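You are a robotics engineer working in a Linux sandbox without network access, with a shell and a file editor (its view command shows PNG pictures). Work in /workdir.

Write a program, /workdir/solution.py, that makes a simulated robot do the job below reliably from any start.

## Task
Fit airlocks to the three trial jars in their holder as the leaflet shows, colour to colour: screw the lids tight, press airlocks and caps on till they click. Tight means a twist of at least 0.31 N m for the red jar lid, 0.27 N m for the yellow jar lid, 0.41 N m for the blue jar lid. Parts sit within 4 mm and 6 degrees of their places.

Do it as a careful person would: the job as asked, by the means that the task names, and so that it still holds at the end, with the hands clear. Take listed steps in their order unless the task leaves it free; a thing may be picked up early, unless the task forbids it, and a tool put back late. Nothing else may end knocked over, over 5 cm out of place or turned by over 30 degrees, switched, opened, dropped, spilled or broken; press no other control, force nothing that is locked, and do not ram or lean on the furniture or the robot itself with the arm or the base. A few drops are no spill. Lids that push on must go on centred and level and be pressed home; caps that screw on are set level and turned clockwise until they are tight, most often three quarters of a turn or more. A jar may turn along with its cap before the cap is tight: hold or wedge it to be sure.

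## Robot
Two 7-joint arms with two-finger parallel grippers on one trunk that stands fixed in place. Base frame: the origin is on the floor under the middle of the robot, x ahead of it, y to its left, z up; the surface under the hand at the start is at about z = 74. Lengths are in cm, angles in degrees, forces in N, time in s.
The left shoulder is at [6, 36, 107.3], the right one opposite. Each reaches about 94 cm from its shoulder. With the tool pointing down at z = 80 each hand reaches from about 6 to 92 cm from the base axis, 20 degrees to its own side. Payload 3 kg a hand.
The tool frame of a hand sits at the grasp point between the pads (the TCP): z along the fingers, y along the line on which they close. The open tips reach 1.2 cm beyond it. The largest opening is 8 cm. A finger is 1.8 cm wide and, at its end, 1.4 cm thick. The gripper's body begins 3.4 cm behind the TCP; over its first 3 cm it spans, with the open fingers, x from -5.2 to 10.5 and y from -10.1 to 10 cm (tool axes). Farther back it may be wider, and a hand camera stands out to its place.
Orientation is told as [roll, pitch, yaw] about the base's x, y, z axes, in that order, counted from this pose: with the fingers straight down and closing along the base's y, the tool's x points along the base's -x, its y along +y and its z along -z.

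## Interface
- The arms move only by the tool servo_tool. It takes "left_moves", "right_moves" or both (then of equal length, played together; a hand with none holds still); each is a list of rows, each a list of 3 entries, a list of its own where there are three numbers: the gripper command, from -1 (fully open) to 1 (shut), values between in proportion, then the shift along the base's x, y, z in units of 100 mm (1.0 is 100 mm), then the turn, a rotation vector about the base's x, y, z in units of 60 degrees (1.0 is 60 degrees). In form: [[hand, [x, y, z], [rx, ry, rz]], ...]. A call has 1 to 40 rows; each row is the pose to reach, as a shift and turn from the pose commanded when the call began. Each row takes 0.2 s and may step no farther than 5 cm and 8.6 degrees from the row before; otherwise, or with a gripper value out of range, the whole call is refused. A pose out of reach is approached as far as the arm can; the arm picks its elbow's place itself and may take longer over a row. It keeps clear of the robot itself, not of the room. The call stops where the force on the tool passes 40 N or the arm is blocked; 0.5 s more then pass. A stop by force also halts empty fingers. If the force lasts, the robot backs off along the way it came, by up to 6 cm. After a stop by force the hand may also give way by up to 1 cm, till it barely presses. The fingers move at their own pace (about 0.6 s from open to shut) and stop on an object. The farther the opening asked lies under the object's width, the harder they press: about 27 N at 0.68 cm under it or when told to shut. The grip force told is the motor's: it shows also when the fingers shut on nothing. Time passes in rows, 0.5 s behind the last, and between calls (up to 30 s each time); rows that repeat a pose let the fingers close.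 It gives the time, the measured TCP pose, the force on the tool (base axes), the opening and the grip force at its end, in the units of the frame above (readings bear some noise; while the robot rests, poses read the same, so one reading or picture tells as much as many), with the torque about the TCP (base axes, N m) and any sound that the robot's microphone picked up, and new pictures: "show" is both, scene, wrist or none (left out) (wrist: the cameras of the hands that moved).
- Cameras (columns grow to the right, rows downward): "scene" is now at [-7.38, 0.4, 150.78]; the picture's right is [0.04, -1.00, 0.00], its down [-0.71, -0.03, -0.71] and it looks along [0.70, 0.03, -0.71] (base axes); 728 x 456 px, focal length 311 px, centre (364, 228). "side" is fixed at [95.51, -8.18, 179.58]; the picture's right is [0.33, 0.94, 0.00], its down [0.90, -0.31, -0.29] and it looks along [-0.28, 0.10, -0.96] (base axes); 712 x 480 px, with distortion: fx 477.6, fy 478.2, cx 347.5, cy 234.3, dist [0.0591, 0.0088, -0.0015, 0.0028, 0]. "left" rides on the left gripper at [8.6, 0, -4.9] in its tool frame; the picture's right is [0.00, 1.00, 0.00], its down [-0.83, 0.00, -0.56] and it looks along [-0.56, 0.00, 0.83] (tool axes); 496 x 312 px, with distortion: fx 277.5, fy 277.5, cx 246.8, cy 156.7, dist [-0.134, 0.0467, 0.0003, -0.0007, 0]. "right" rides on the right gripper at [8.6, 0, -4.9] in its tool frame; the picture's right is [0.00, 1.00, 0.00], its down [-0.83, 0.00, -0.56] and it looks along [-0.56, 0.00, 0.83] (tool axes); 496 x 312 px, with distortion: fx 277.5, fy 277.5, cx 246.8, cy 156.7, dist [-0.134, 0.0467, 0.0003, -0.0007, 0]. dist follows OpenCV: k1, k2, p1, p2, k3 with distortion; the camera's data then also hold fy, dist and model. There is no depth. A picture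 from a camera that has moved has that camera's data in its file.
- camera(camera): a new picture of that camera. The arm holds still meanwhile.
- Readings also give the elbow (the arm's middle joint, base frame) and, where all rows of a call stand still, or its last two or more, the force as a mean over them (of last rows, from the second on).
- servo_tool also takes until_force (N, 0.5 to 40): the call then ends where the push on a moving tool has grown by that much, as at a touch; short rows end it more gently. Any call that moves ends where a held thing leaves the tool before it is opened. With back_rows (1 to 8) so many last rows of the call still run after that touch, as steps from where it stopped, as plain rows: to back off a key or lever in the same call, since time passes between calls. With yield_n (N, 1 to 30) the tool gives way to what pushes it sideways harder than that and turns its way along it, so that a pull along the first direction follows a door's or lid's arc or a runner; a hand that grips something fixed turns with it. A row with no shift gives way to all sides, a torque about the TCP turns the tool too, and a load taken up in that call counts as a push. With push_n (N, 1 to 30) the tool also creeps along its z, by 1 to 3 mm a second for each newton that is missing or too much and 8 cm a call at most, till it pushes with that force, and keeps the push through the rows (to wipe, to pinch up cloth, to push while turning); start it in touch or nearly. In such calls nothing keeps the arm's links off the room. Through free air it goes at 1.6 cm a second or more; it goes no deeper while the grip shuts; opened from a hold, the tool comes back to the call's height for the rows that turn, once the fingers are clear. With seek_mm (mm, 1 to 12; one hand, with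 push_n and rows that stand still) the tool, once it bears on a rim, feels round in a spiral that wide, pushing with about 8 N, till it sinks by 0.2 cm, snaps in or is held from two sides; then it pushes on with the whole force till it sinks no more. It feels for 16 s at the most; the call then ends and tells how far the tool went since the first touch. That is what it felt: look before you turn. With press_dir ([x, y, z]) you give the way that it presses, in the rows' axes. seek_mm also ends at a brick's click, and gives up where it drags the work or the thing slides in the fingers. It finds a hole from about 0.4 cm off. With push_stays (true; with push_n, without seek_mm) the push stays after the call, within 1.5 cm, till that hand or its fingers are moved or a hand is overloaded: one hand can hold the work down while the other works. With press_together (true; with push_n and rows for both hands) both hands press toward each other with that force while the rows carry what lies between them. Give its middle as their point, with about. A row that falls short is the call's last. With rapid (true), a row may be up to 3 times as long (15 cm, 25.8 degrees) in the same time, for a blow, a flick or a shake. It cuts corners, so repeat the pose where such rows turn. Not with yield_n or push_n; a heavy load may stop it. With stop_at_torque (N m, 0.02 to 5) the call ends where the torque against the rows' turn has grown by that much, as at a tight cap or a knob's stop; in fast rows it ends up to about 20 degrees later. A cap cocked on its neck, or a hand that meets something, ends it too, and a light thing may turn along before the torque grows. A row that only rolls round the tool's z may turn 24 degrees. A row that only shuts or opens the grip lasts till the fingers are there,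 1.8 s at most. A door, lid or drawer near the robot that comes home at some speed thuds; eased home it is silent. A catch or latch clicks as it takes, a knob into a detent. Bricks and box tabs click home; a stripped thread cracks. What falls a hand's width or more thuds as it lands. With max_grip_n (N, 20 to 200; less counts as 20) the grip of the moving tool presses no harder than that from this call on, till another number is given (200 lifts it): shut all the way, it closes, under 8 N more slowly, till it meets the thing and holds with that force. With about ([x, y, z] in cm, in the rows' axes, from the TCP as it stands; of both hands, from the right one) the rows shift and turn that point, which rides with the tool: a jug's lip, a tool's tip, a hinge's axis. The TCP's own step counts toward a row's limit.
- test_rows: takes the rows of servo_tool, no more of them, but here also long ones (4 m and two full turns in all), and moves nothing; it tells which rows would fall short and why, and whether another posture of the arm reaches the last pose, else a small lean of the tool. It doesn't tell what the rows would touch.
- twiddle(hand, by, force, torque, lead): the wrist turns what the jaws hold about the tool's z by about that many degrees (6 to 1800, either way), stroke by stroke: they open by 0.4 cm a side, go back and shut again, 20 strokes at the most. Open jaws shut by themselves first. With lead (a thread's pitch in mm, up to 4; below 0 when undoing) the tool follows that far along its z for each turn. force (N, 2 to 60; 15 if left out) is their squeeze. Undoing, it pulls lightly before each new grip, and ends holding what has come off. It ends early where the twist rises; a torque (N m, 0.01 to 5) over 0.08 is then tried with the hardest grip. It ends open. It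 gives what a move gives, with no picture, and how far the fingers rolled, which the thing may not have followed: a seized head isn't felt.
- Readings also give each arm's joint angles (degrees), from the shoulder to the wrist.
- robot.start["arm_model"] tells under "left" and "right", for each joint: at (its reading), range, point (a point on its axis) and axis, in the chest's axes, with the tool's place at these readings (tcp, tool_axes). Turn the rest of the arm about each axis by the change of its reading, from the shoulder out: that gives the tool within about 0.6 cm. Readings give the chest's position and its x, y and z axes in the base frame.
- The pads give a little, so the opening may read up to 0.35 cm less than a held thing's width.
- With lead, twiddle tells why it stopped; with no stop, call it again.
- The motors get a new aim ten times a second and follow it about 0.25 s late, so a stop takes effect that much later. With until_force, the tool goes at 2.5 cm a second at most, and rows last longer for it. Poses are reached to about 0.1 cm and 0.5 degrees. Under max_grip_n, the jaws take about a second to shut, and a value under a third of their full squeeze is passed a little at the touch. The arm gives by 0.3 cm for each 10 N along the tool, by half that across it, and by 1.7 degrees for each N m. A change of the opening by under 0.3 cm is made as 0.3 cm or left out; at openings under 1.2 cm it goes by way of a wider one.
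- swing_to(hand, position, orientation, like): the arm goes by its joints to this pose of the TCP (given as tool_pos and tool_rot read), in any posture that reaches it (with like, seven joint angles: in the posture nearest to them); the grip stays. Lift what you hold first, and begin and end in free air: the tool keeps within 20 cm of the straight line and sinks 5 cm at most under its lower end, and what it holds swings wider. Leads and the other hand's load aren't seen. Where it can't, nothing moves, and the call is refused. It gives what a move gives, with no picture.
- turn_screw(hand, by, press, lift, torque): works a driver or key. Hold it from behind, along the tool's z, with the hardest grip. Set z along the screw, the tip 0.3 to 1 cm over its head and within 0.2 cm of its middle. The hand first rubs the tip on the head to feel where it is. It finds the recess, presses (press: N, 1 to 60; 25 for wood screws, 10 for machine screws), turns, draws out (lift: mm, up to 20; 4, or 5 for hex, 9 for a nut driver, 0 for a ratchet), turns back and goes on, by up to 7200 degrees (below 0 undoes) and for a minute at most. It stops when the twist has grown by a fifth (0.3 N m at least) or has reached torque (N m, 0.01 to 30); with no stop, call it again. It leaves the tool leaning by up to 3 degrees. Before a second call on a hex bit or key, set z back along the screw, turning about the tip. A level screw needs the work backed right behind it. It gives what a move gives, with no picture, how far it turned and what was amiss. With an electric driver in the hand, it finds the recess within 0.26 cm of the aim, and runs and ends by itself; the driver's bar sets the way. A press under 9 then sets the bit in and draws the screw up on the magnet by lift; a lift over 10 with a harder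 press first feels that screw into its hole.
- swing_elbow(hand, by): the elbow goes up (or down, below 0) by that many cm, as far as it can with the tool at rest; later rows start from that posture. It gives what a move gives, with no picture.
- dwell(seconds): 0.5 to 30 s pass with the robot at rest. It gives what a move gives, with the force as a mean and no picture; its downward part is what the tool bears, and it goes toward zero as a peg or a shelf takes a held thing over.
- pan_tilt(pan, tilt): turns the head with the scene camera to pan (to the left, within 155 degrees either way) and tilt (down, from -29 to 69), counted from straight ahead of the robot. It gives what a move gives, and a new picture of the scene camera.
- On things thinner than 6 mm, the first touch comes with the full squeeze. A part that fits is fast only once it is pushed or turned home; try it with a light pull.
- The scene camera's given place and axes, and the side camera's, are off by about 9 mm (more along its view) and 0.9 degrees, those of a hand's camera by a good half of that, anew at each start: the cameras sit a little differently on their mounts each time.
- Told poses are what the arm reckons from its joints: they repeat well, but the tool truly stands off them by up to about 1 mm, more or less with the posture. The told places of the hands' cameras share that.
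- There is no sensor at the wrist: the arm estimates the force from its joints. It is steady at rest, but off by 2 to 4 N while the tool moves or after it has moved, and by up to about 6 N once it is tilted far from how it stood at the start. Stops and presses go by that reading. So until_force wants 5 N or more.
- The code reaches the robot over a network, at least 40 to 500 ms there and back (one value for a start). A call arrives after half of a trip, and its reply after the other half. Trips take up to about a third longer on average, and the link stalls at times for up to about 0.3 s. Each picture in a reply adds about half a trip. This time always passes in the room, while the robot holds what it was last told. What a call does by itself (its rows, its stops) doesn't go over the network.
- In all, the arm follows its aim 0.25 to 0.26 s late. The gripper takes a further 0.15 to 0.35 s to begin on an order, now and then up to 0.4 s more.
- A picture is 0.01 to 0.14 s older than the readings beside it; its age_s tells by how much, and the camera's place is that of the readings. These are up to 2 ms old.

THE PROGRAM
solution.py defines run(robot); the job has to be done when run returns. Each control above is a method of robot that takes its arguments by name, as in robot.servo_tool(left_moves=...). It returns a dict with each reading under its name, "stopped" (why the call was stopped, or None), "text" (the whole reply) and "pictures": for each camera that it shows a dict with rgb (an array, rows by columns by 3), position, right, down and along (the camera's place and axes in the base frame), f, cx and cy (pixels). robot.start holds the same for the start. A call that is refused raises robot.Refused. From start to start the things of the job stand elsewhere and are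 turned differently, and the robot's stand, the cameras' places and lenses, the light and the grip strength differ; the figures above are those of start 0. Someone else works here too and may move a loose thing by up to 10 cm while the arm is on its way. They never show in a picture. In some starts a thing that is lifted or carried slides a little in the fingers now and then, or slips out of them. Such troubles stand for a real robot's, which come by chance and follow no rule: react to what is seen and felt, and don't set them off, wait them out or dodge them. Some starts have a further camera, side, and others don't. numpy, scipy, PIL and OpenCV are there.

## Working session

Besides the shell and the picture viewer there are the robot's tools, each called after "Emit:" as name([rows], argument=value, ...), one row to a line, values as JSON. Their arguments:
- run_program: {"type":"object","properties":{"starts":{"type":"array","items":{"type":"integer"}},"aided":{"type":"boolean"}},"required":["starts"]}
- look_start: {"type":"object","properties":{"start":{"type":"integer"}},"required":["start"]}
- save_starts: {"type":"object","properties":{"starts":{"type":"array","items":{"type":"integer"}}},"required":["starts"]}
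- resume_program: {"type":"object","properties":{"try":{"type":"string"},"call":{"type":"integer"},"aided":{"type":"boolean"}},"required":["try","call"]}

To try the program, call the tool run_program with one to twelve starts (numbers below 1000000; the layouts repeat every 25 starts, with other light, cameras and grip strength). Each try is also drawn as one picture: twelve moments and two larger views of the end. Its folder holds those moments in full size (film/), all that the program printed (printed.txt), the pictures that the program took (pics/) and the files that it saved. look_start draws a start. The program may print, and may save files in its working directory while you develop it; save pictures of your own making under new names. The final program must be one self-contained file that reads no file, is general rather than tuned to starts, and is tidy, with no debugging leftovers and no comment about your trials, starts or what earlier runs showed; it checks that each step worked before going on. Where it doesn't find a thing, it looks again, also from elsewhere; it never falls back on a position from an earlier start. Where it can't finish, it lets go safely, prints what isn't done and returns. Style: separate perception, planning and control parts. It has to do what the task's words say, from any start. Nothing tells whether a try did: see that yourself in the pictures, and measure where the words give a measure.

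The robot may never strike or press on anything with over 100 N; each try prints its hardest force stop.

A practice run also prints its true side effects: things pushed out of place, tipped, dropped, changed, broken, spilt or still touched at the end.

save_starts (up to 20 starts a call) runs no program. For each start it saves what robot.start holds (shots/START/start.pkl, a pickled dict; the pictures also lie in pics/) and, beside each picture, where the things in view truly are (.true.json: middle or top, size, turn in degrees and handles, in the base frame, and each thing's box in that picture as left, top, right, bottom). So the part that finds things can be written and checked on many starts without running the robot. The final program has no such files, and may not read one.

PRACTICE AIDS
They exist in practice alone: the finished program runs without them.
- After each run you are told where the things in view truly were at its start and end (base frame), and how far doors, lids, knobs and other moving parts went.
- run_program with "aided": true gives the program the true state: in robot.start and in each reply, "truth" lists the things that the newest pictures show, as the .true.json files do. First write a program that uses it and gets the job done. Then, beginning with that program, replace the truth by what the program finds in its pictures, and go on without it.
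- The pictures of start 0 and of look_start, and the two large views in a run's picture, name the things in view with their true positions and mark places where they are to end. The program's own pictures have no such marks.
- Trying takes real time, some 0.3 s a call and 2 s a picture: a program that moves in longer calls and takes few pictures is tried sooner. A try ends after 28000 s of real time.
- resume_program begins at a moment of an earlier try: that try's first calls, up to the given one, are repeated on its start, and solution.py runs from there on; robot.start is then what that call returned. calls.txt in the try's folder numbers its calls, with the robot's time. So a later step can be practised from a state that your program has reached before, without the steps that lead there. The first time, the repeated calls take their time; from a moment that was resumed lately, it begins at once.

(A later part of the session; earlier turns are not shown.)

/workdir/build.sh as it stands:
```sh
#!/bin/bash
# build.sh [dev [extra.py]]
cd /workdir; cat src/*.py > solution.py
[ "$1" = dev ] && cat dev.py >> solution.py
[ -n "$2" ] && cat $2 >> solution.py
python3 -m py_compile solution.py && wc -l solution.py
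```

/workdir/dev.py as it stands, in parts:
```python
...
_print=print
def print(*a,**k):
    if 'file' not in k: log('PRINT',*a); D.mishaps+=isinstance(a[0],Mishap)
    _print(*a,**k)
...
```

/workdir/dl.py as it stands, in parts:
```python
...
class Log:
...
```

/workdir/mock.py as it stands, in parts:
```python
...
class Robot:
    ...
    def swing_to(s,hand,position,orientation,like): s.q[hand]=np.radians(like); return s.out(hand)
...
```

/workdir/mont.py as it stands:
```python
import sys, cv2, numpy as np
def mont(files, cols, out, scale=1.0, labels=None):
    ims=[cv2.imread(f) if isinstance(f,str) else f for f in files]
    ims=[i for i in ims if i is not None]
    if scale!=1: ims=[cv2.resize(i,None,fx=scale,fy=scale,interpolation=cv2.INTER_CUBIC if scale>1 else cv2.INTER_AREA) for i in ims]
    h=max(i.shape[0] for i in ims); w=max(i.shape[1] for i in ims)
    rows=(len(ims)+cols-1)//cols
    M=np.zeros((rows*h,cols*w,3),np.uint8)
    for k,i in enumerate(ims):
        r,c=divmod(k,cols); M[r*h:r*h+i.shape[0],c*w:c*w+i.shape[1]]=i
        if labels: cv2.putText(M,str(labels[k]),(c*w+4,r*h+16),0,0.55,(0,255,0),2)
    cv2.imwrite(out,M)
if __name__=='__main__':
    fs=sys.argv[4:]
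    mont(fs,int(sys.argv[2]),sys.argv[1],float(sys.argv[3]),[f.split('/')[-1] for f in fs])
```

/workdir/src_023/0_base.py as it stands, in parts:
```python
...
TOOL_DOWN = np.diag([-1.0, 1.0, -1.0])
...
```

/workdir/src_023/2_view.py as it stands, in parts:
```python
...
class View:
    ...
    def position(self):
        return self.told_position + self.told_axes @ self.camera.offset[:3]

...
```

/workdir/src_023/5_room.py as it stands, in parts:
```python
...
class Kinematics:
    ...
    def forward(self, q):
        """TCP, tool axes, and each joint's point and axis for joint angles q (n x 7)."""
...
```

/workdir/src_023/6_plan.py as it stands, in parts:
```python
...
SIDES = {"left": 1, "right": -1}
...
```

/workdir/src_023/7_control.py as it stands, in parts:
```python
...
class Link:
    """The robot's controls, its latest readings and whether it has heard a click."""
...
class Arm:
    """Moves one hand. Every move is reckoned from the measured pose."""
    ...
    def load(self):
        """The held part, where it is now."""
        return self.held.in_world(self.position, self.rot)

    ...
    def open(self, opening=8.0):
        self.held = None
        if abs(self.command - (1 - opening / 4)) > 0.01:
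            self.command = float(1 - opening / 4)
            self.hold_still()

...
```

```bash
cd /workdir && ls runs/023_start127; sed -n 352,375p runs/023_start127/calls.txt | cut -c1-330; python3 - <<'E'
from dl import *
start=pickle.load(open('shots/2/start.pkl','rb')); print(np.array(start['arm_model']['right']['range']))
for d in sorted(glob.glob('runs/02[23]_*')):
    L=Log(d[5:])
    for S in L.states:
        for s in SIDES:
            q=np.array(S['reading'][s+'_joint angles'])
            if q[5]<25 or q[1]<-20 or abs(q[2])>60: print(d[5:],S['n'],s,q,S['reading'][s+'_tool_pos'],S['reading'][s+'_tool_rot'])
E
```

```text
calls.txt
dev.txt
film
film.png
log.pkl
pics
printed.txt
solution.py
352 649.0 s servo_tool
353 650.5 s servo_tool
354 651.7 s servo_tool
355 656.4 s swing_to
356 657.5 s servo_tool
357 658.3 s servo_tool
358 659.7 s servo_tool
359 661.0 s swing_to
360 661.9 s servo_tool
361 662.7 s servo_tool
362 663.8 s servo_tool
363 665.5 s servo_tool
364 667.2 s servo_tool
365 668.2 s servo_tool
366 670.2 s servo_tool
367 672.0 s servo_tool
368 673.8 s servo_tool
369 676.1 s servo_tool
370 678.1 s servo_tool
371 679.6 s servo_tool
372 680.4 s servo_tool
373 701.0 s servo_tool
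374 702.2 s servo_tool
375 703.5 s servo_tool
[[-164.  164.]
 [ -99.   99.]
 [-164.  164.]
 [   6.  174.]
 [-164.  164.]
 [ -33.  179.]
 [-209.  119.]]
022_start109 40 left [-12.3 -36.1 -19.3 149.7 -12.5  65.4 -23. ] [35.99, 56.02, 108.01] [0.0, 0.1, 0.0]
022_start109 55 left [-12.3 -36.  -19.3 149.7 -12.5  65.4 -23. ] [35.99, 56.0, 108.01] [0.0, 0.1, -0.1]
022_start109 76 right [-12.5 -36.3 -19.3 149.9 -12.5  65.1 -22.7] [35.99, -55.96, 108.02] [-0.1, -0.2, -0.2]
022_start109 95 right [-12.5 -36.3 -19.3 149.9 -12.5  65.1 -22.7] [35.99, -55.96, 108.02] [-0.1, -0.2, -0.2]
022_start109 114 right [-12.5 -36.3 -19.3 149.9 -12.5  65.1 -22.8] [35.99, -55.99, 108.0] [-0.1, -0.2, -0.2]
022_start109 138 right [-12.5 -36.3 -19.2 149.9 -12.5  65.1 -22.8] [35.99, -56.02, 108.01] [-0.1, -0.2, -0.2]
022_start109 162 right [-12.5 -36.3 -19.2 149.9 -12.5  65.1 -22.8] [35.99, -56.02, 108.01] [-0.1, -0.2, -0.2]
022_start109 186 right [-12.5 -36.3 -19.2 149.9 -12.4  65.1 -22.8] [35.99, -56.02, 108.01] [-0.1, -0.2, -0.2]
022_start109 272 left [-12.6 -36.2 -19.2 149.8 -12.2  65.3 -23.2] [35.99, 56.01, 108.03] [-0.1, -0.1, -0.1]
022_start109 291 left [-12.6 -36.2 -19.2 149.8 -12.2  65.3 -23.2] [35.98, 56.04, 108.02] [-0.1, -0.1, -0.1]
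022_start109 307 left [-12.6 -36.2 -19.2 149.8 -12.2  65.3 -23.2] [36.0, 56.03, 108.02] [-0.1, -0.1, -0.1]
022_start109 329 right [-12.4 -36.3 -19.4 149.9 -12.3  65.2 -22.8] [35.99, -56.0, 107.99] [0.1, -0.2, -0.2]
022_start109 348 left [-12.5 -36.1 -19.2 149.7 -12.4  65.4 -22.8] [36.02, 56.0, 108.03] [0.1, 0.1, 0.1]
022_start109 365 left [-12.5 -36.1 -19.2 149.7 -12.4  65.4 -22.8] [36.02, 56.0, 108.03] [0.1, 0.1, 0.1]
022_start109 382 left [-12.5 -36.1 -19.2 149.7 -12.4  65.4 -22.8] [36.02, 56.0, 108.03] [0.1, 0.1, 0.1]
022_start109 402 left [-12.5 -36.1 -19.2 149.7 -12.4  65.3 -22.8] [36.02, 56.0, 108.03] [0.1, 0.1, 0.1]
022_start109 422 right [-12.4 -36.1 -19.3 149.7 -12.3  65.3 -23.1] [36.02, -55.98, 107.98] [0.0, 0.0, 0.1]
022_start113 44 left [-11.4 -36.1 -20.1 149.6 -12.7  65.5 -22.3] [36.11, 55.95, 108.02] [-0.1, 0.0, 0.2]
022_start113 60 left [-11.4 -36.1 -20.1 149.6 -12.7  65.5 -22.3] [36.11, 55.95, 108.02] [-0.1, 0.1, 0.2]
022_start113 78 left [-11.4 -36.1 -20.1 149.6 -12.7  65.5 -22.3] [36.11, 55.95, 108.02] [-0.1, 0.0, 0.2]
022_start113 99 right [-12.5 -36.  -19.2 149.7 -12.4  65.4 -22.9] [36.02, -56.01, 107.98] [-0.1, 0.2, 0.0]
022_start113 118 right [-12.5 -36.  -19.1 149.7 -12.4  65.4 -22.9] [36.02, -56.01, 107.98] [-0.1, 0.2, 0.0]
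022_start113 142 right [-12.5 -36.  -19.1 149.7 -12.4  65.4 -22.9] [36.03, -56.0, 107.98] [-0.1, 0.2, 0.0]
022_start113 166 right [-12.5 -36.  -19.1 149.7 -12.4  65.4 -22.9] [36.02, -56.01, 107.98] [-0.1, 0.2, 0.0]
022_start113 190 right [-12.5 -36.  -19.1 149.7 -12.4  65.4 -22.9] [36.03, -56.0, 107.98] [-0.1, 0.2, 0.0]
022_start113 281 left [-12.5 -36.2 -19.2 149.9 -12.5  65.2 -22.7] [35.98, 55.98, 108.01] [0.2, 0.0, 0.1]
022_start113 300 left [-12.5 -36.2 -19.2 149.9 -12.5  65.2 -22.7] [35.97, 56.02, 107.99] [0.2, 0.0, 0.1]
022_start113 316 left [-12.5 -36.2 -19.2 149.9 -12.5  65.2 -22.7] [35.98, 56.01, 107.98] [0.2, 0.0, 0.1]
022_start113 322 left [-12.5 -36.2 -19.2 149.9 -12.5  65.2 -22.7] [35.97, 56.02, 107.98] [0.2, 0.0, 0.1]
022_start113 339 left [-12.5 -36.2 -19.2 149.9 -12.5  65.2 -22.7] [35.97, 56.01, 107.99] [0.2, 0.0, 0.1]
022_start113 366 left [-12.5 -36.2 -19.2 149.9 -12.5  65.2 -22.7] [35.97, 56.02, 107.99] [0.2, 0.0, 0.1]
022_start113 382 left [-12.5 -36.2 -19.2 149.9 -12.5  65.2 -22.7] [35.97, 56.01, 107.99] [0.2, 0.0, 0.1]
022_start113 399 left [-12.5 -36.2 -19.1 149.9 -12.5  65.2 -22.8] [35.97, 56.01, 107.99] [0.2, 0.0, 0.1]
022_start113 418 left [-12.5 -36.2 -19.1 149.9 -12.5  65.2 -22.8] [35.97, 56.01, 108.0] [0.2, 0.0, 0.1]
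022_start113 437 left [-12.5 -36.2 -19.1 149.9 -12.5  65.2 -22.8] [35.99, 55.99, 108.01] [0.2, 0.0, 0.1]
022_start116 40 left [-12.4 -36.1 -19.3 149.7 -12.4  65.4 -22.8] [35.99, 55.99, 108.0] [0.0, 0.1, 0.1]
022_start116 57 right [-13.4 -35.8 -18.4 149.7 -11.9  65.3 -23.6] [36.02, -56.01, 108.01] [-0.1, 0.2, 0.2]
022_start116 75 right [-13.4 -35.8 -18.3 149.7 -11.9  65.3 -23.6] [36.02, -56.01, 108.01] [-0.1, 0.2, 0.2]
022_start116 93 right [-13.4 -35.8 -18.3 149.7 -11.9  65.3 -23.6] [36.02, -56.02, 108.01] [-0.1, 0.2, 0.2]
022_start116 107 right [-13.4 -35.8 -18.3 149.7 -11.9  65.3 -23.6] [36.02, -56.02, 108.01] [-0.1, 0.2, 0.2]
022_start116 125 right [-13.4 -35.8 -18.3 149.7 -11.8  65.3 -23.6] [36.01, -55.99, 107.99] [-0.1, 0.2, 0.2]
022_start116 151 left [-12.5 -36.1 -19.3 149.8 -12.4  65.3 -23.2] [35.96, 56.02, 107.99] [0.0, 0.0, -0.2]
022_start116 175 right [-12.5 -36.3 -19.2 149.9 -12.4  65.1 -23. ] [36.0, -55.98, 108.01] [-0.1, -0.2, 0.0]
022_start116 200 right [-12.5 -36.3 -19.2 149.9 -12.4  65.1 -23. ] [36.0, -55.98, 108.01] [-0.1, -0.2, 0.0]
022_start116 297 left [-12.4 -36.1 -19.2 149.8 -12.5  65.1 -22.6] [36.07, 55.95, 107.93] [0.2, 0.0, 0.1]
022_start116 317 left [-12.4 -36.1 -19.2 149.8 -12.5  65.1 -22.6] [36.06, 55.96, 107.94] [0.2, 0.0, 0.1]
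022_start116 336 left [-12.4 -36.1 -19.2 149.9 -12.5  65.1 -22.7] [36.04, 55.99, 107.98] [0.2, 0.0, 0.1]
022_start116 354 left [-12.4 -36.1 -19.2 149.9 -12.5  65.1 -22.7] [36.04, 55.99, 107.98] [0.2, 0.0, 0.1]
022_start116 374 left [-12.4 -36.1 -19.2 149.9 -12.5  65.1 -22.7] [36.04, 55.99, 107.98] [0.2, 0.0, 0.1]
022_start116 391 left [-12.4 -36.1 -19.2 149.9 -12.5  65.1 -22.7] [36.04, 55.99, 107.98] [0.2, 0.0, 0.1]
022_start116 410 left [-12.4 -36.1 -19.2 149.9 -12.5  65.1 -22.7] [36.05, 55.99, 107.98] [0.2, 0.0, 0.1]
022_start116 432 right [-11.9 -36.  -19.7 149.5 -12.5  65.7 -22.9] [36.01, -55.99, 107.99] [0.2, 0.2, 0.0]
022_start116 473 left [-12.5 -36.2 -19.2 149.8 -12.4  65.3 -23. ] [35.97, 55.98, 108.0] [0.1, 0.1, -0.1]
022_start116 512 left [-12.6 -36.1 -19.1 149.8 -12.4  65.4 -23.2] [35.99, 55.97, 107.98] [0.1, 0.1, -0.2]
022_start116 550 left [-12.2 -36.3 -19.4 149.8 -12.4  65.4 -23. ] [36.01, 55.91, 108.01] [-0.1, -0.1, -0.2]
022_start116 589 left [-12.4 -36.2 -19.3 149.8 -12.4  65.2 -22.7] [36.02, 55.96, 108.0] [0.1, 0.0, 0.1]
022_start118 41 left [-13.1 -35.9 -18.6 149.7 -12.   65.4 -23.1] [36.02, 55.99, 108.02] [0.0, 0.2, 0.2]
022_start118 58 right [-12.3 -36.1 -19.4 149.7 -12.4  65.4 -22.8] [35.98, -55.98, 107.98] [0.0, 0.0, -0.1]
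022_start118 76 right [-12.3 -36.1 -19.4 149.7 -12.4  65.4 -22.8] [35.98, -55.99, 107.98] [0.0, 0.0, -0.1]
022_start118 94 right [-12.3 -36.1 -19.4 149.7 -12.4  65.4 -22.8] [35.98, -55.99, 107.99] [0.0, 0.0, -0.1]
022_start118 112 right [-12.4 -36.1 -19.4 149.7 -12.4  65.4 -22.8] [35.97, -55.99, 107.99] [0.0, 0.0, -0.1]
022_start118 136 right [-12.4 -36.1 -19.4 149.7 -12.4  65.4 -22.8] [35.98, -55.99, 107.98] [0.0, 0.0, -0.1]
022_start118 160 right [-12.4 -36.1 -19.4 149.7 -12.4  65.4 -22.8] [35.98, -55.99, 107.98] [0.0, 0.0, -0.1]
022_start118 185 right [-12.4 -36.1 -19.4 149.7 -12.4  65.4 -22.9] [35.96, -56.01, 107.98] [0.0, 0.0, -0.1]
022_start118 276 left [-12.4 -36.2 -19.4 149.7 -12.3  65.3 -23.1] [36.0, 55.98, 108.05] [-0.1, -0.1, -0.1]
022_start118 295 right [-12.4 -36.  -19.3 149.7 -12.4  65.5 -22.9] [35.99, -55.99, 107.99] [0.0, 0.2, 0.0]
022_start118 315 right [-12.4 -36.  -19.2 149.7 -12.4  65.5 -22.9] [36.0, -56.0, 108.0] [0.0, 0.2, 0.0]
022_start118 334 left [103.5  51.6 -67.7 111.3  -4.7  33.3  84.9] [59.55, -3.63, 96.33] [0.2, -49.8, 29.9]
022_start118 334 right [-12.4 -36.1 -19.2 149.7 -12.4  65.5 -23. ] [36.0, -56.0, 108.0] [0.0, 0.2, 0.0]
022_start118 352 left [-12.4 -36.3 -19.2 149.9 -12.5  65.2 -22.9] [35.99, 55.98, 108.06] [0.1, -0.2, 0.0]
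022_start118 359 right [-11.9 -36.1 -19.5 149.7 -12.7  65.4 -22.5] [36.07, -55.94, 108.0] [-0.1, 0.1, -0.1]
022_start118 376 right [-11.9 -36.1 -19.5 149.7 -12.7  65.4 -22.5] [36.07, -55.94, 108.0] [-0.1, 0.1, -0.1]
022_start118 394 left [-12.6 -36.2 -19.1 149.9 -12.3  65.1 -23.1] [36.01, 56.01, 108.04] [0.1, -0.2, 0.0]
022_start118 408 left [-12.7 -36.3 -19.1 149.9 -12.3  65.1 -23. ] [35.97, 56.0, 108.05] [0.1, -0.2, 0.0]
022_start118 427 right [-12.6 -36.3 -19.2 149.9 -12.4  65.1 -23.1] [36.0, -55.96, 107.98] [-0.1, -0.2, 0.1]
022_start118 444 left [-12.8 -36.1 -18.9 149.8 -12.1  65.2 -23.2] [36.0, 55.97, 107.98] [0.0, 0.0, 0.0]
022_start118 463 left [-12.8 -36.1 -18.9 149.8 -12.1  65.2 -23.2] [35.99, 55.98, 107.98] [0.0, 0.0, 0.0]
022_start118 482 left [-12.8 -36.1 -18.9 149.8 -12.1  65.2 -23.2] [35.99, 55.98, 107.98] [0.0, 0.0, 0.0]
022_start121 42 left [-13.4 -35.9 -18.4 149.8 -11.7  65.3 -23.3] [35.99, 56.01, 108.0] [0.0, 0.1, 0.2]
022_start121 56 left [-13.4 -35.9 -18.4 149.8 -11.7  65.3 -23.3] [35.99, 56.0, 108.0] [-0.1, 0.1, 0.2]
022_start121 71 left [-13.4 -35.9 -18.4 149.8 -11.7  65.3 -23.3] [36.0, 55.99, 107.99] [-0.1, 0.1, 0.2]
022_start121 87 left [-13.4 -35.9 -18.4 149.8 -11.7  65.3 -23.3] [35.99, 56.0, 108.0] [0.0, 0.1, 0.2]
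022_start121 109 right [-12.3 -36.2 -19.4 149.8 -12.4  65.2 -23.1] [35.97, -55.97, 107.96] [0.0, -0.1, 0.2]
022_start121 127 right [-12.3 -36.2 -19.4 149.8 -12.4  65.2 -23.1] [35.99, -56.0, 107.99] [0.0, -0.1, 0.2]
022_start121 145 right [-12.3 -36.1 -19.4 149.8 -12.4  65.3 -23.1] [36.01, -56.01, 108.0] [0.0, -0.1, 0.2]
022_start121 169 right [-12.3 -36.1 -19.4 149.8 -12.4  65.3 -23.1] [36.01, -56.01, 108.0] [0.0, -0.1, 0.2]
022_start121 193 right [-12.3 -36.1 -19.4 149.8 -12.4  65.3 -23.1] [36.0, -56.01, 108.0] [0.0, -0.1, 0.2]
022_start121 217 right [-12.3 -36.1 -19.4 149.8 -12.4  65.3 -23.1] [36.01, -56.01, 108.0] [0.0, -0.1, 0.2]
022_start121 307 left [-12.4 -36.2 -19.3 149.8 -12.5  65.3 -23. ] [36.0, 55.99, 107.98] [0.1, 0.0, -0.2]
022_start121 327 left [-12.4 -36.2 -19.3 149.8 -12.5  65.3 -23. ] [36.0, 55.99, 107.98] [0.1, 0.0, -0.2]
022_start121 346 left [-12.4 -36.2 -19.3 149.8 -12.5  65.2 -23. ] [35.99, 56.0, 107.97] [0.1, 0.0, -0.2]
022_start121 364 left [-12.4 -36.2 -19.3 149.8 -12.5  65.2 -23. ] [35.99, 56.0, 107.97] [0.1, 0.0, -0.2]
022_start121 381 left [-12.4 -36.2 -19.3 149.8 -12.5  65.2 -23. ] [35.99, 56.0, 107.97] [0.1, 0.0, -0.2]
022_start121 398 left [-12.4 -36.2 -19.3 149.8 -12.5  65.2 -23. ] [35.99, 56.0, 107.97] [0.1, 0.0, -0.2]
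022_start121 419 right [-12.4 -36.2 -19.2 149.8 -12.5  65.3 -22.7] [35.98, -56.01, 108.01] [-0.2, 0.0, -0.2]
022_start121 439 left [-11.8 -36.3 -19.8 149.8 -12.7  65.3 -22.7] [36.01, 56.01, 108.0] [0.0, -0.1, 0.0]
022_start122 40 left [-13.3 -35.9 -18.4 149.7 -11.8  65.3 -23.6] [35.99, 56.0, 108.02] [0.0, 0.1, -0.2]
022_start122 63 right [-12.2 -36.  -19.5 149.6 -12.4  65.4 -23.2] [36.04, -56.07, 108.02] [0.1, 0.0, 0.2]
022_start122 80 right [-12.2 -36.  -19.5 149.6 -12.4  65.4 -23.2] [36.04, -56.07, 108.02] [0.1, 0.0, 0.2]
022_start122 99 right [-12.3 -36.  -19.5 149.6 -12.4  65.4 -23.2] [36.06, -56.05, 108.03] [0.1, 0.0, 0.2]
022_start122 123 right [-12.3 -36.  -19.5 149.6 -12.4  65.4 -23.2] [36.06, -56.05, 108.03] [0.1, 0.0, 0.2]
022_start122 148 right [-12.3 -36.  -19.5 149.6 -12.4  65.4 -23.2] [36.06, -56.06, 108.03] [0.1, 0.0, 0.2]
022_start122 172 right [-12.3 -36.  -19.5 149.6 -12.4  65.4 -23.2] [36.06, -56.05, 108.03] [0.1, 0.0, 0.2]
022_start122 267 left [-12.4 -36.  -19.1 149.8 -12.5  65.2 -22.7] [36.07, 55.96, 107.97] [0.2, 0.0, 0.1]
022_start122 287 left [-12.4 -36.  -19.1 149.8 -12.5  65.2 -22.7] [36.07, 55.96, 107.97] [0.2, 0.0, 0.1]
022_start122 287 right [100.4  74.7 -71.8  95.5  -8.6  30.4  95.1] [64.38, 10.93, 95.03] [-0.1, -70.9, -22.4]
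022_start122 307 left [-12.5 -36.1 -19.1 149.9 -12.5  65.2 -22.7] [36.0, 55.96, 107.96] [0.2, 0.0, 0.1]
022_start122 332 left [-12.5 -36.1 -19.1 149.9 -12.5  65.2 -22.8] [36.0, 55.96, 107.96] [0.2, 0.0, 0.1]
022_start122 349 left [-12.5 -36.1 -19.1 149.9 -12.5  65.2 -22.8] [36.0, 55.96, 107.96] [0.2, 0.0, 0.1]
022_start122 366 left [-12.5 -36.1 -19.1 149.9 -12.5  65.2 -22.8] [36.01, 55.95, 107.96] [0.2, 0.0, 0.1]
022_start122 384 left [-12.5 -36.1 -19.1 149.9 -12.5  65.2 -22.8] [36.0, 55.96, 107.96] [0.2, 0.0, 0.1]
022_start122 405 left [-12.5 -36.1 -19.1 149.9 -12.5  65.2 -22.8] [36.0, 55.96, 107.96] [0.2, 0.0, 0.1]
022_start123 41 left [-12.6 -36.  -19.  149.7 -12.   65.1 -23.1] [36.1, 55.96, 108.01] [-0.1, -0.1, 0.0]
022_start123 56 left [-12.6 -36.  -19.  149.7 -12.   65.1 -23.1] [36.1, 55.96, 108.0] [-0.1, -0.1, 0.0]
022_start123 74 left [-12.6 -36.  -19.  149.7 -12.   65.1 -23.1] [36.1, 55.96, 108.01] [-0.1, -0.1, 0.0]
022_start123 96 right [-12.5 -35.9 -19.  149.6 -12.1  65.5 -22.9] [36.09, -55.9, 107.99] [0.1, 0.2, -0.1]
022_start123 114 right [-12.5 -35.8 -19.1 149.5 -12.1  65.5 -23. ] [36.11, -55.97, 108.01] [0.1, 0.2, -0.1]
022_start123 138 right [-12.5 -35.8 -19.  149.5 -12.1  65.5 -23. ] [36.12, -55.96, 108.01] [0.1, 0.2, 0.0]
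022_start123 164 left [-12.9 -36.1 -18.9 149.8 -12.   65.2 -23.4] [35.98, 55.98, 108.01] [-0.1, -0.1, -0.1]
022_start123 189 right [-12.4 -36.1 -19.3 149.7 -12.3  65.3 -23. ] [35.99, -56.02, 107.99] [0.0, 0.0, 0.0]
022_start123 280 left [-12.7 -36.  -19.  149.7 -12.2  65.4 -23.2] [36.01, 56.02, 108.01] [0.0, 0.1, -0.1]
022_start123 300 left [-12.7 -36.  -19.  149.7 -12.2  65.4 -23.2] [36.01, 56.02, 108.01] [0.0, 0.1, -0.1]
022_start123 319 left [-12.7 -36.  -19.  149.7 -12.2  65.4 -23.2] [36.01, 56.02, 108.01] [0.0, 0.1, -0.1]
022_start123 337 left [-12.7 -36.  -19.  149.7 -12.2  65.4 -23.2] [36.01, 56.02, 108.01] [0.0, 0.1, -0.1]
022_start123 354 left [-12.7 -36.  -19.  149.7 -12.2  65.4 -23.2] [36.01, 56.02, 108.01] [0.0, 0.1, -0.1]
022_start123 371 left [-12.8 -36.  -19.  149.7 -12.2  65.4 -23.3] [36.0, 56.03, 108.01] [0.0, 0.1, -0.1]
022_start123 389 left [-12.8 -36.  -18.9 149.7 -12.2  65.4 -23.2] [36.0, 56.02, 108.01] [0.0, 0.1, -0.1]
022_start123 410 right [-12.9 -36.1 -18.9 149.9 -12.1  65.1 -23.4] [35.98, -56.01, 107.96] [0.0, -0.1, 0.1]
022_start124 43 left [-12.6 -36.1 -19.1 149.8 -12.3  65.2 -23. ] [36.03, 56.0, 108.0] [0.1, -0.1, 0.0]
022_start124 65 left [-12.6 -36.1 -19.1 149.8 -12.3  65.2 -23. ] [36.03, 56.0, 108.0] [0.1, -0.1, 0.0]
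022_start124 65 right [ -12.4   53.8   80.2  105.3  -55.4   65.2 -185.6] [44.8, 15.15, 98.9] [0.0, 8.1, -90.2]
022_start124 84 right [-12.7 -35.8 -19.  149.6 -12.   65.4 -23.1] [36.08, -55.96, 108.0] [0.1, 0.1, -0.1]
022_start124 106 left [-12.7 -36.  -19.1 149.7 -12.   65.3 -23.1] [36.0, 56.01, 107.98] [-0.2, 0.0, 0.2]
022_start124 125 right [-12.4 -36.2 -19.2 149.9 -12.6  65.3 -23. ] [35.95, -56.0, 107.97] [-0.2, 0.1, 0.2]
022_start124 149 right [-12.4 -36.1 -19.2 149.8 -12.6  65.3 -23. ] [36.01, -55.99, 108.0] [-0.2, 0.1, 0.2]
< truncated lines 175-278 >
...t [-12.8 -36.  -18.8 149.7 -12.3  65.3 -23.2] [36.01, -55.99, 108.02] [-0.2, 0.1, 0.2]
023_start130 178 left [-12.7 -36.1 -19.1 149.8 -12.2  65.2 -23.1] [35.98, 56.04, 108.02] [0.0, -0.1, 0.0]
023_start130 262 left [-12.5 -36.1 -19.3 149.8 -12.3  65.3 -23.1] [36.01, 56.01, 108.01] [0.0, 0.0, -0.1]
023_start130 278 left [-12.5 -36.1 -19.3 149.8 -12.3  65.3 -23.1] [36.01, 56.02, 108.01] [0.0, 0.0, -0.1]
023_start130 298 left [-12.5 -36.1 -19.2 149.8 -12.3  65.3 -23.2] [36.01, 56.01, 108.01] [0.0, 0.0, -0.1]
023_start130 314 left [-12.5 -36.1 -19.2 149.8 -12.3  65.3 -23.2] [36.0, 56.01, 108.02] [0.0, 0.0, -0.1]
023_start130 333 left [-12.5 -36.1 -19.2 149.8 -12.3  65.3 -23.2] [36.01, 56.01, 108.01] [0.0, 0.0, -0.1]
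023_start130 333 right [102.4  52.9 -66.6 107.6  -3.7  35.3  85.5] [59.84, 5.59, 96.42] [1.1, -49.9, -31.1]
023_start130 341 left [-12.5 -36.1 -19.2 149.8 -12.3  65.3 -23.2] [36.01, 56.02, 108.01] [0.0, 0.0, -0.1]
023_start130 362 left [-12.5 -36.1 -19.2 149.8 -12.3  65.3 -23.2] [36.01, 56.02, 108.01] [0.0, 0.0, -0.1]
023_start130 379 left [-12.5 -36.1 -19.2 149.8 -12.3  65.3 -23.2] [36.01, 56.02, 108.01] [0.0, 0.0, -0.1]
023_start130 396 left [-12.5 -36.1 -19.2 149.8 -12.3  65.3 -23.2] [36.01, 56.01, 108.01] [0.0, 0.0, -0.1]
023_start130 415 left [-12.5 -36.1 -19.2 149.8 -12.3  65.3 -23.2] [36.01, 56.02, 108.01] [0.0, 0.0, -0.1]
023_start130 438 left [-12.5 -36.1 -19.2 149.8 -12.3  65.3 -23.2] [36.01, 56.02, 108.01] [0.0, 0.0, -0.1]
023_start132 47 left [-12.4 -36.2 -19.3 149.8 -12.4  65.3 -23.1] [36.0, 55.98, 107.99] [0.0, -0.1, -0.2]
023_start132 64 right [-13.4 -36.1 -18.4 150.  -11.9  64.9 -23.3] [35.98, -55.99, 108.0] [-0.2, -0.2, -0.1]
023_start132 83 right [-13.4 -36.1 -18.3 150.  -11.9  64.9 -23.3] [35.99, -55.99, 108.0] [-0.2, -0.2, 0.0]
023_start132 101 right [-13.4 -36.1 -18.3 150.  -11.9  64.9 -23.3] [35.98, -55.99, 108.0] [-0.2, -0.2, -0.1]
023_start132 119 right [-13.5 -36.1 -18.3 150.  -11.9  64.9 -23.3] [35.98, -56.0, 108.0] [-0.2, -0.2, -0.1]
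023_start132 141 right [-13.5 -36.1 -18.3 150.  -11.9  64.9 -23.3] [35.98, -56.0, 108.0] [-0.2, -0.2, -0.1]
023_start132 165 right [-13.5 -36.1 -18.3 150.  -11.9  64.9 -23.3] [35.98, -55.99, 108.0] [-0.2, -0.2, -0.1]
023_start132 190 right [-13.5 -36.1 -18.3 150.  -11.9  64.9 -23.4] [35.98, -56.0, 108.0] [-0.2, -0.2, -0.1]
023_start132 278 right [-12.5 -36.1 -19.2 149.7 -12.3  65.3 -23.3] [36.01, -56.0, 107.98] [0.1, 0.0, 0.2]
023_start132 300 left [-12.6 -36.1 -19.1 149.8 -12.3  65.3 -22.9] [36.0, 55.98, 107.97] [0.0, 0.0, 0.1]
023_start132 316 left [-12.6 -36.1 -19.1 149.8 -12.3  65.3 -22.9] [36.0, 55.98, 107.97] [0.0, 0.0, 0.1]
023_start132 338 left [-12.6 -36.1 -19.1 149.8 -12.3  65.3 -22.9] [35.99, 55.98, 107.97] [0.0, 0.0, 0.1]
023_start132 356 left [-12.6 -36.1 -19.1 149.8 -12.3  65.3 -22.9] [35.99, 55.99, 107.97] [0.0, 0.0, 0.1]
023_start132 373 left [-12.6 -36.1 -19.1 149.8 -12.3  65.2 -22.9] [35.99, 55.98, 107.97] [0.0, 0.0, 0.1]
023_start132 388 left [-12.6 -36.1 -19.1 149.8 -12.3  65.3 -22.9] [35.99, 55.98, 107.97] [0.0, 0.0, 0.1]
023_start132 414 right [-12.5 -36.1 -19.2 149.8 -12.3  65.3 -23.1] [35.99, -55.99, 108.01] [0.1, 0.0, 0.0]
023_start132 433 left [-12.5 -36.  -19.3 149.7 -12.2  65.4 -23.1] [36.02, 56.03, 108.02] [-0.1, 0.0, 0.0]
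023_start132 453 right [-12.2 -36.  -19.5 149.6 -12.4  65.6 -23.1] [36.01, -55.99, 107.99] [0.2, 0.2, 0.2]
023_start135 47 left [-13.3 -35.9 -18.5 149.7 -11.8  65.2 -23.6] [36.02, 56.0, 107.99] [0.0, 0.0, -0.2]
023_start135 66 right [-12.4 -36.1 -19.3 149.7 -12.4  65.3 -23.1] [36.02, -56.02, 108.03] [0.0, 0.0, 0.1]
023_start135 84 right [-12.4 -36.1 -19.3 149.7 -12.3  65.3 -23.1] [36.03, -56.03, 108.03] [0.0, 0.0, 0.1]
023_start135 101 right [-12.4 -36.1 -19.3 149.7 -12.3  65.3 -23.1] [36.03, -56.02, 108.03] [0.0, 0.0, 0.1]
023_start135 119 right [-12.5 -36.1 -19.3 149.7 -12.3  65.3 -23.1] [36.03, -56.03, 108.03] [0.0, 0.0, 0.1]
023_start135 142 right [-12.5 -36.1 -19.2 149.7 -12.3  65.3 -23.1] [36.03, -56.03, 108.03] [0.0, 0.0, 0.1]
023_start135 166 right [-12.5 -36.1 -19.2 149.7 -12.3  65.3 -23.1] [36.02, -56.03, 108.03] [0.0, 0.0, 0.1]
023_start135 191 right [-12.5 -36.1 -19.2 149.7 -12.3  65.3 -23.2] [36.03, -56.02, 108.03] [0.0, 0.0, 0.1]
023_start135 275 left [-12.6 -36.1 -19.1 149.8 -12.4  65.3 -23.2] [35.98, 56.01, 107.99] [0.2, 0.0, -0.2]
023_start135 294 left [-12.7 -36.1 -19.1 149.8 -12.4  65.2 -23.2] [35.96, 56.04, 107.96] [0.2, 0.0, -0.2]
023_start135 312 right [-12.8 -36.2 -19.  149.9 -12.2  65.1 -23.3] [36.0, -56.04, 108.02] [0.0, -0.2, 0.0]
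023_start135 333 right [-12.8 -36.2 -19.  149.9 -12.1  65.1 -23.3] [36.0, -56.04, 108.02] [0.0, -0.2, 0.0]
023_start135 355 left [-12.6 -36.  -19.1 149.7 -12.3  65.4 -23. ] [35.99, 56.03, 107.99] [0.0, 0.1, 0.1]
023_start135 374 left [-12.6 -36.  -19.1 149.7 -12.3  65.4 -23. ] [35.99, 56.03, 107.99] [0.0, 0.1, 0.1]
023_start135 391 right [-12.3 -36.  -19.3 149.7 -12.4  65.3 -22.9] [36.06, -55.96, 108.01] [0.0, 0.1, 0.1]
023_start135 413 right [-12.3 -36.  -19.3 149.7 -12.4  65.3 -22.9] [36.06, -55.96, 108.02] [0.0, 0.1, 0.1]
023_start135 439 left [-12.4 -36.2 -19.3 149.8 -12.4  65.2 -23. ] [36.0, 56.01, 108.02] [0.1, -0.1, 0.0]
023_start135 460 right [-12.4 -36.2 -19.3 149.7 -12.4  65.4 -23.1] [35.99, -56.05, 108.06] [0.0, 0.0, 0.1]
023_start137 44 left [-12.4 -36.  -19.3 149.7 -12.4  65.5 -22.9] [35.98, 55.99, 107.99] [0.0, 0.2, 0.1]
023_start137 62 left [-12.4 -36.  -19.2 149.7 -12.4  65.5 -22.9] [35.99, 55.99, 107.99] [0.0, 0.2, 0.1]
023_start137 81 right [-12.2 -36.  -19.4 149.6 -12.5  65.3 -22.8] [36.08, -56.0, 107.97] [-0.1, 0.1, 0.0]
023_start137 98 right [-12.2 -36.  -19.4 149.6 -12.5  65.3 -22.8] [36.08, -55.99, 107.97] [-0.1, 0.1, 0.0]
023_start137 126 right [-12.2 -36.  -19.4 149.6 -12.5  65.3 -22.8] [36.08, -56.0, 107.97] [-0.1, 0.1, 0.0]
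023_start137 150 right [-12.2 -36.  -19.3 149.7 -12.5  65.3 -22.8] [36.08, -56.0, 107.97] [-0.1, 0.1, 0.0]
023_start137 175 left [-12.8 -36.1 -19.  149.7 -12.1  65.4 -23.3] [35.98, 56.02, 108.02] [-0.1, 0.0, -0.1]
023_start137 199 left [-12.8 -36.1 -19.  149.7 -12.1  65.4 -23.3] [35.98, 56.02, 108.02] [-0.1, 0.0, -0.1]
023_start137 287 left [-12.4 -36.1 -19.4 149.7 -12.3  65.4 -23.1] [36.01, 56.01, 107.98] [-0.1, 0.1, -0.1]
023_start137 306 left [-12.4 -36.1 -19.3 149.7 -12.3  65.4 -23.1] [36.01, 56.01, 107.98] [-0.1, 0.1, -0.1]
023_start137 325 left [-12.4 -36.1 -19.3 149.7 -12.3  65.4 -23.1] [36.01, 56.01, 107.98] [-0.1, 0.1, -0.1]
023_start137 344 left [-12.4 -36.1 -19.3 149.7 -12.3  65.4 -23.1] [36.01, 56.01, 107.98] [-0.1, 0.1, -0.1]
023_start137 362 left [-12.4 -36.1 -19.3 149.7 -12.3  65.4 -23.1] [36.01, 56.01, 107.98] [-0.1, 0.1, -0.1]
023_start137 379 left [-12.4 -36.1 -19.3 149.7 -12.3  65.4 -23.1] [36.01, 56.01, 107.98] [-0.1, 0.1, -0.1]
023_start137 399 right [-12.3 -36.  -19.4 149.6 -12.4  65.5 -23. ] [36.0, -56.02, 107.99] [0.1, 0.2, 0.1]
023_start137 420 left [-12.5 -36.  -19.2 149.7 -12.4  65.4 -22.9] [36.02, 56.03, 108.04] [0.0, 0.0, 0.1]
023_start141 40 left [-12.3 -36.  -19.4 149.6 -12.3  65.5 -23. ] [36.02, 55.98, 107.96] [-0.1, 0.2, -0.1]
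023_start141 57 right [-13.4 -36.  -18.4 149.9 -11.8  65.1 -23.5] [35.99, -56.04, 108.01] [-0.1, -0.1, 0.0]
023_start141 75 right [-13.4 -36.  -18.4 149.9 -11.8  65.1 -23.5] [36.0, -56.04, 108.01] [-0.1, -0.1, 0.0]
023_start141 94 right [-13.4 -36.  -18.4 149.9 -11.8  65.1 -23.5] [36.0, -56.04, 108.01] [-0.1, -0.1, 0.0]
023_start141 113 right [-13.5 -36.  -18.4 149.9 -11.8  65.1 -23.5] [35.99, -56.03, 108.01] [-0.1, -0.1, 0.0]
023_start141 139 left [-12.4 -36.1 -19.3 149.7 -12.5  65.4 -23. ] [36.01, 56.0, 108.04] [0.1, 0.0, -0.2]
023_start141 164 right [-12.6 -36.2 -19.  149.9 -12.4  65.1 -23. ] [36.02, -55.97, 108.0] [-0.2, -0.1, 0.1]
023_start141 188 right [-12.6 -36.2 -19.  149.9 -12.4  65.1 -23. ] [36.02, -55.97, 108.0] [-0.2, -0.1, 0.1]
023_start141 274 left [-12.3 -36.  -19.3 149.7 -12.5  65.4 -23.1] [36.02, 56.02, 108.0] [0.1, 0.1, -0.2]
023_start141 294 left [-12.3 -36.  -19.3 149.7 -12.5  65.4 -23.1] [36.01, 56.02, 108.0] [0.1, 0.1, -0.2]
023_start141 313 left [-12.3 -36.  -19.3 149.7 -12.5  65.4 -23.1] [36.01, 56.01, 108.02] [0.1, 0.1, -0.2]
023_start141 331 left [-12.3 -36.  -19.3 149.7 -12.5  65.4 -23.1] [36.02, 56.01, 108.02] [0.1, 0.1, -0.2]
023_start141 348 left [-12.4 -36.  -19.3 149.7 -12.5  65.4 -23.1] [36.01, 56.01, 108.02] [0.1, 0.1, -0.2]
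023_start141 365 left [-12.4 -36.  -19.3 149.7 -12.5  65.4 -23.1] [36.01, 56.01, 108.02] [0.1, 0.1, -0.2]
023_start141 383 left [-12.4 -36.  -19.3 149.7 -12.5  65.4 -23.1] [36.01, 56.01, 108.02] [0.1, 0.1, -0.2]
023_start141 402 left [-12.4 -36.  -19.3 149.7 -12.5  65.3 -23.1] [36.03, 56.0, 108.0] [0.1, 0.1, -0.2]
023_start149 44 left [-12.5 -35.9 -19.1 149.6 -12.1  65.4 -22.9] [36.09, 55.94, 108.02] [-0.1, 0.1, 0.1]
023_start149 59 left [-12.5 -35.9 -19.1 149.6 -12.1  65.4 -22.9] [36.09, 55.94, 108.02] [-0.1, 0.1, 0.1]
023_start149 74 left [-12.5 -35.9 -19.1 149.6 -12.1  65.4 -22.9] [36.1, 55.94, 108.02] [-0.1, 0.1, 0.1]
023_start149 93 right [-12.5 -36.  -19.3 149.7 -12.3  65.3 -23. ] [36.04, -56.02, 108.01] [0.0, 0.0, 0.0]
023_start149 114 left [-12.6 -36.  -19.  149.8 -12.1  65.1 -23. ] [36.1, 55.95, 108.03] [0.0, -0.1, 0.1]
023_start149 133 right [-12.4 -36.1 -19.4 149.7 -12.4  65.3 -23. ] [36.0, -56.04, 108.04] [0.0, -0.1, 0.0]
023_start149 157 right [-12.4 -36.1 -19.4 149.7 -12.4  65.3 -23.1] [36.01, -56.04, 108.04] [0.0, -0.1, 0.0]
023_start149 182 left [-12.8 -36.1 -18.9 149.8 -12.4  65.3 -22.9] [35.99, 56.02, 108.02] [0.2, 0.1, 0.1]
023_start149 206 left [-12.8 -36.1 -18.9 149.8 -12.3  65.3 -22.9] [36.0, 56.02, 108.02] [0.2, 0.1, 0.1]
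023_start149 293 left [-12.6 -36.1 -19.1 149.8 -12.3  65.3 -23.2] [35.99, 56.02, 107.99] [0.0, 0.0, -0.1]
023_start149 313 left [-12.6 -36.1 -19.1 149.8 -12.3  65.3 -23.2] [35.99, 56.02, 107.99] [0.0, 0.0, -0.1]
023_start149 313 right [111.5  65.2 -75.7 117.9   1.9  28.2  85.2] [59.13, 0.71, 96.37] [0.1, -60.9, -30.6]
023_start149 332 left [-12.6 -36.1 -19.1 149.8 -12.3  65.3 -23.2] [35.99, 56.01, 107.99] [0.0, 0.0, -0.1]
023_start149 352 left [-12.6 -36.1 -19.1 149.8 -12.3  65.3 -23.2] [35.99, 56.01, 107.99] [0.0, 0.0, -0.1]
023_start149 370 left [-12.6 -36.1 -19.1 149.8 -12.3  65.3 -23.2] [35.99, 56.02, 107.99] [0.0, 0.0, -0.1]
023_start149 387 left [-12.6 -36.1 -19.1 149.8 -12.3  65.3 -23.2] [35.99, 56.01, 107.99] [0.0, 0.0, -0.1]
023_start149 402 left [-12.6 -36.1 -19.1 149.8 -12.3  65.3 -23.2] [36.0, 56.01, 107.99] [0.0, 0.0, -0.1]
023_start149 428 right [-12.6 -35.8 -19.  149.5 -12.   65.5 -23.3] [36.09, -55.92, 108.01] [0.1, 0.2, 0.2]
023_start149 448 left [-12.4 -36.  -19.2 149.7 -12.4  65.4 -22.9] [36.01, 56.0, 107.98] [0.0, 0.1, 0.1]
023_start149 469 right [-12.5 -36.  -19.1 149.7 -12.4  65.2 -23. ] [36.09, -55.95, 107.99] [-0.1, 0.0, 0.1]
023_start165 42 left [-13.5 -35.9 -18.3 149.8 -11.8  65.2 -23.3] [36.0, 56.0, 108.01] [0.1, 0.1, 0.2]
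023_start165 57 left [-13.5 -35.9 -18.3 149.8 -11.8  65.2 -23.3] [35.99, 56.0, 108.02] [0.1, 0.1, 0.2]
023_start165 73 left [-13.5 -35.9 -18.3 149.8 -11.8  65.2 -23.3] [36.0, 56.0, 108.02] [0.1, 0.1, 0.2]
023_start165 97 right [-12.6 -36.1 -19.2 149.7 -12.2  65.3 -23.3] [36.02, -56.01, 108.03] [0.1, -0.1, 0.2]
023_start165 115 right [-12.6 -36.1 -19.2 149.7 -12.2  65.3 -23.3] [36.02, -56.0, 108.03] [0.1, -0.1, 0.2]
023_start165 132 right [-12.6 -36.1 -19.2 149.7 -12.2  65.3 -23.3] [36.02, -56.0, 108.03] [0.1, -0.1, 0.2]
023_start165 156 right [-12.6 -36.1 -19.2 149.7 -12.2  65.3 -23.3] [36.02, -56.01, 108.03] [0.1, -0.1, 0.2]
023_start165 180 right [-12.6 -36.1 -19.1 149.7 -12.2  65.3 -23.3] [36.02, -56.0, 108.03] [0.1, -0.1, 0.2]
023_start165 204 right [-12.6 -36.1 -19.1 149.7 -12.2  65.3 -23.3] [36.02, -56.01, 108.03] [0.1, -0.1, 0.2]
023_start165 292 right [-12.6 -36.1 -19.  149.8 -12.4  65.3 -22.8] [36.0, -56.02, 108.03] [-0.2, 0.1, -0.2]
023_start165 314 left [-12.6 -36.2 -19.2 149.9 -12.3  65.1 -23.3] [35.96, 56.04, 108.0] [0.0, -0.1, -0.2]
023_start165 337 left [-12.6 -36.2 -19.2 149.9 -12.3  65.1 -23.3] [35.96, 56.04, 108.0] [0.0, -0.1, -0.2]
023_start165 357 left [-12.6 -36.2 -19.2 149.9 -12.3  65.1 -23.3] [35.95, 56.05, 108.0] [0.0, -0.2, -0.2]
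023_start165 384 right [-12.3 -36.1 -19.4 149.6 -12.5  65.5 -23. ] [35.99, -56.02, 108.07] [0.0, 0.1, 0.1]
023_start165 402 left [-12.6 -36.1 -19.  149.8 -12.4  65.3 -22.9] [35.99, 55.98, 108.0] [0.2, 0.0, 0.1]
023_start165 419 left [-12.6 -36.1 -19.  149.8 -12.4  65.3 -22.9] [35.99, 55.98, 108.0] [0.2, 0.0, 0.1]
023_start165 438 left [-12.6 -36.1 -19.  149.8 -12.4  65.3 -22.9] [35.99, 55.98, 108.0] [0.2, 0.0, 0.1]
023_start165 459 right [-12.6 -36.2 -19.1 149.8 -12.3  65.2 -23.1] [36.0, -55.99, 108.0] [0.0, -0.1, 0.0]
023_start175 50 left [-13.1 -35.9 -18.6 149.8 -12.1  65.2 -23.1] [36.01, 56.02, 107.98] [0.2, 0.1, 0.2]
023_start175 66 left [-13.1 -35.9 -18.6 149.8 -12.1  65.2 -23.1] [36.01, 56.01, 107.98] [0.2, 0.1, 0.2]
023_start175 82 left [-13.1 -35.9 -18.6 149.8 -12.1  65.2 -23.1] [36.01, 56.01, 107.98] [0.2, 0.1, 0.2]
023_start175 103 right [-12.5 -36.3 -19.1 150.  -12.5  65.1 -23. ] [35.99, -55.96, 107.98] [-0.2, -0.1, 0.1]
023_start175 120 right [-12.5 -36.2 -19.1 150.  -12.5  65.1 -23. ] [36.0, -55.96, 107.98] [-0.2, -0.1, 0.1]
023_start175 135 right [-12.5 -36.2 -19.1 150.  -12.5  65.1 -23. ] [35.99, -55.95, 107.98] [-0.2, 0.0, 0.1]
023_start175 158 right [-12.5 -36.2 -19.1 150.  -12.5  65.1 -23. ] [35.98, -55.96, 107.98] [-0.2, -0.1, 0.1]
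023_start175 182 right [-12.6 -36.2 -19.1 150.  -12.5  65.1 -23. ] [35.98, -55.96, 107.98] [-0.2, -0.1, 0.1]
023_start175 206 right [-12.6 -36.2 -19.1 150.  -12.5  65.1 -23. ] [35.99, -55.95, 107.98] [-0.2, -0.1, 0.1]
023_start175 230 right [-12.6 -36.2 -19.1 150.  -12.5  65.1 -23. ] [35.98, -55.96, 107.98] [-0.2, -0.1, 0.1]
023_start175 302 right [-12.9 -36.1 -18.9 149.8 -12.   65.3 -23.4] [35.98, -56.01, 108.02] [0.1, -0.1, 0.1]
023_start175 332 right [-12.9 -36.1 -18.9 149.8 -12.   65.3 -23.4] [35.98, -56.01, 108.03] [0.1, -0.1, 0.1]
023_start175 352 left [-12.6 -36.2 -19.1 149.9 -12.4  65.1 -22.9] [36.0, 56.0, 107.99] [0.2, -0.1, 0.0]
023_start175 376 left [-12.6 -36.2 -19.1 149.9 -12.4  65.1 -22.9] [36.01, 55.99, 107.99] [0.2, -0.1, 0.0]
023_start175 397 left [-12.6 -36.2 -19.1 149.9 -12.4  65.1 -22.9] [36.01, 56.0, 107.99] [0.2, -0.1, 0.0]
023_start175 420 right [-12.6 -36.1 -19.2 149.8 -12.2  65.2 -23. ] [36.01, -55.98, 107.98] [0.1, 0.0, -0.1]
023_start175 448 left [-12.4 -36.2 -19.3 149.8 -12.3  65.3 -23.1] [36.0, 55.99, 108.01] [-0.1, -0.1, 0.0]
023_start175 470 left [-12.4 -36.2 -19.3 149.8 -12.3  65.3 -23.1] [36.0, 55.99, 108.01] [-0.1, -0.1, 0.0]
023_start175 486 left [-12.4 -36.2 -19.3 149.8 -12.3  65.3 -23.1] [35.99, 55.99, 108.01] [-0.1, -0.1, 0.0]
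023_start175 506 left [-12.5 -36.2 -19.3 149.8 -12.3  65.3 -23.1] [35.99, 56.0, 108.0] [-0.1, -0.1, 0.0]
023_start175 528 right [-12.3 -36.2 -19.2 149.9 -12.5  65.  -22.7] [36.12, -55.91, 107.98] [-0.2, -0.2, 0.0]
```

```bash
cd /workdir
python3 - <<'E'
import pickle
from dl import *
L=Log('023_start127'); S=[S for S in L.states if S['n']<=366][-1]
R={k:S['reading'][k] for k in ('arm_model','chest position','chest axes')}
open('/tmp/ex.py','w').write('BASE=%r\n'%R+'''
def run(robot):
    robot.start.update({**BASE,**robot.start})
    link=Link(robot); arm=Arm(link,'right'); arm.command=1.0
    def st(tag): _print(tag,np.degrees(arm.joints).round(),arm.position.round(1),arm.opening)
    def sw(q,like=True,tag=''):
        P,R=arm.kinematics.forward(q)[:2]
        o=Rot.from_matrix(R[0]@TOOL_DOWN).as_euler('xyz',degrees=True)
        try:
            r=robot.swing_to(hand='right',position=P[0].tolist(),orientation=o.tolist(),**({'like':np.degrees(q).tolist()} if like else {}))
            link.reading={**link.reading,**r}; st(f'ok {tag} {np.degrees(q).round()} t{r["time_s"]:.0f} ->'); return True
        except robot.Refused as e: _print('refused',tag,np.degrees(q).round(),P[0].round(),str(e)[-60:]); return False
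    st('start')
    q0=arm.joints; q1=np.radians([-24,1,47,138,-65,26,-36]); q2=np.radians([14,51,6,63,48,97,-123])
    if not sw(q1,tag='full'):
        for k in (0.25,0.5,0.75,1): sw(q0+k*(q1-q0),tag=k)
    q0=arm.joints
    if not sw(q2,tag='full'):
        for k in (0.25,0.5,0.75,1): sw(q0+k*(q2-q0),tag=k)
    st('end')
''')
E
./build.sh dev /tmp/ex.py
```

```text
2224 solution.py
```

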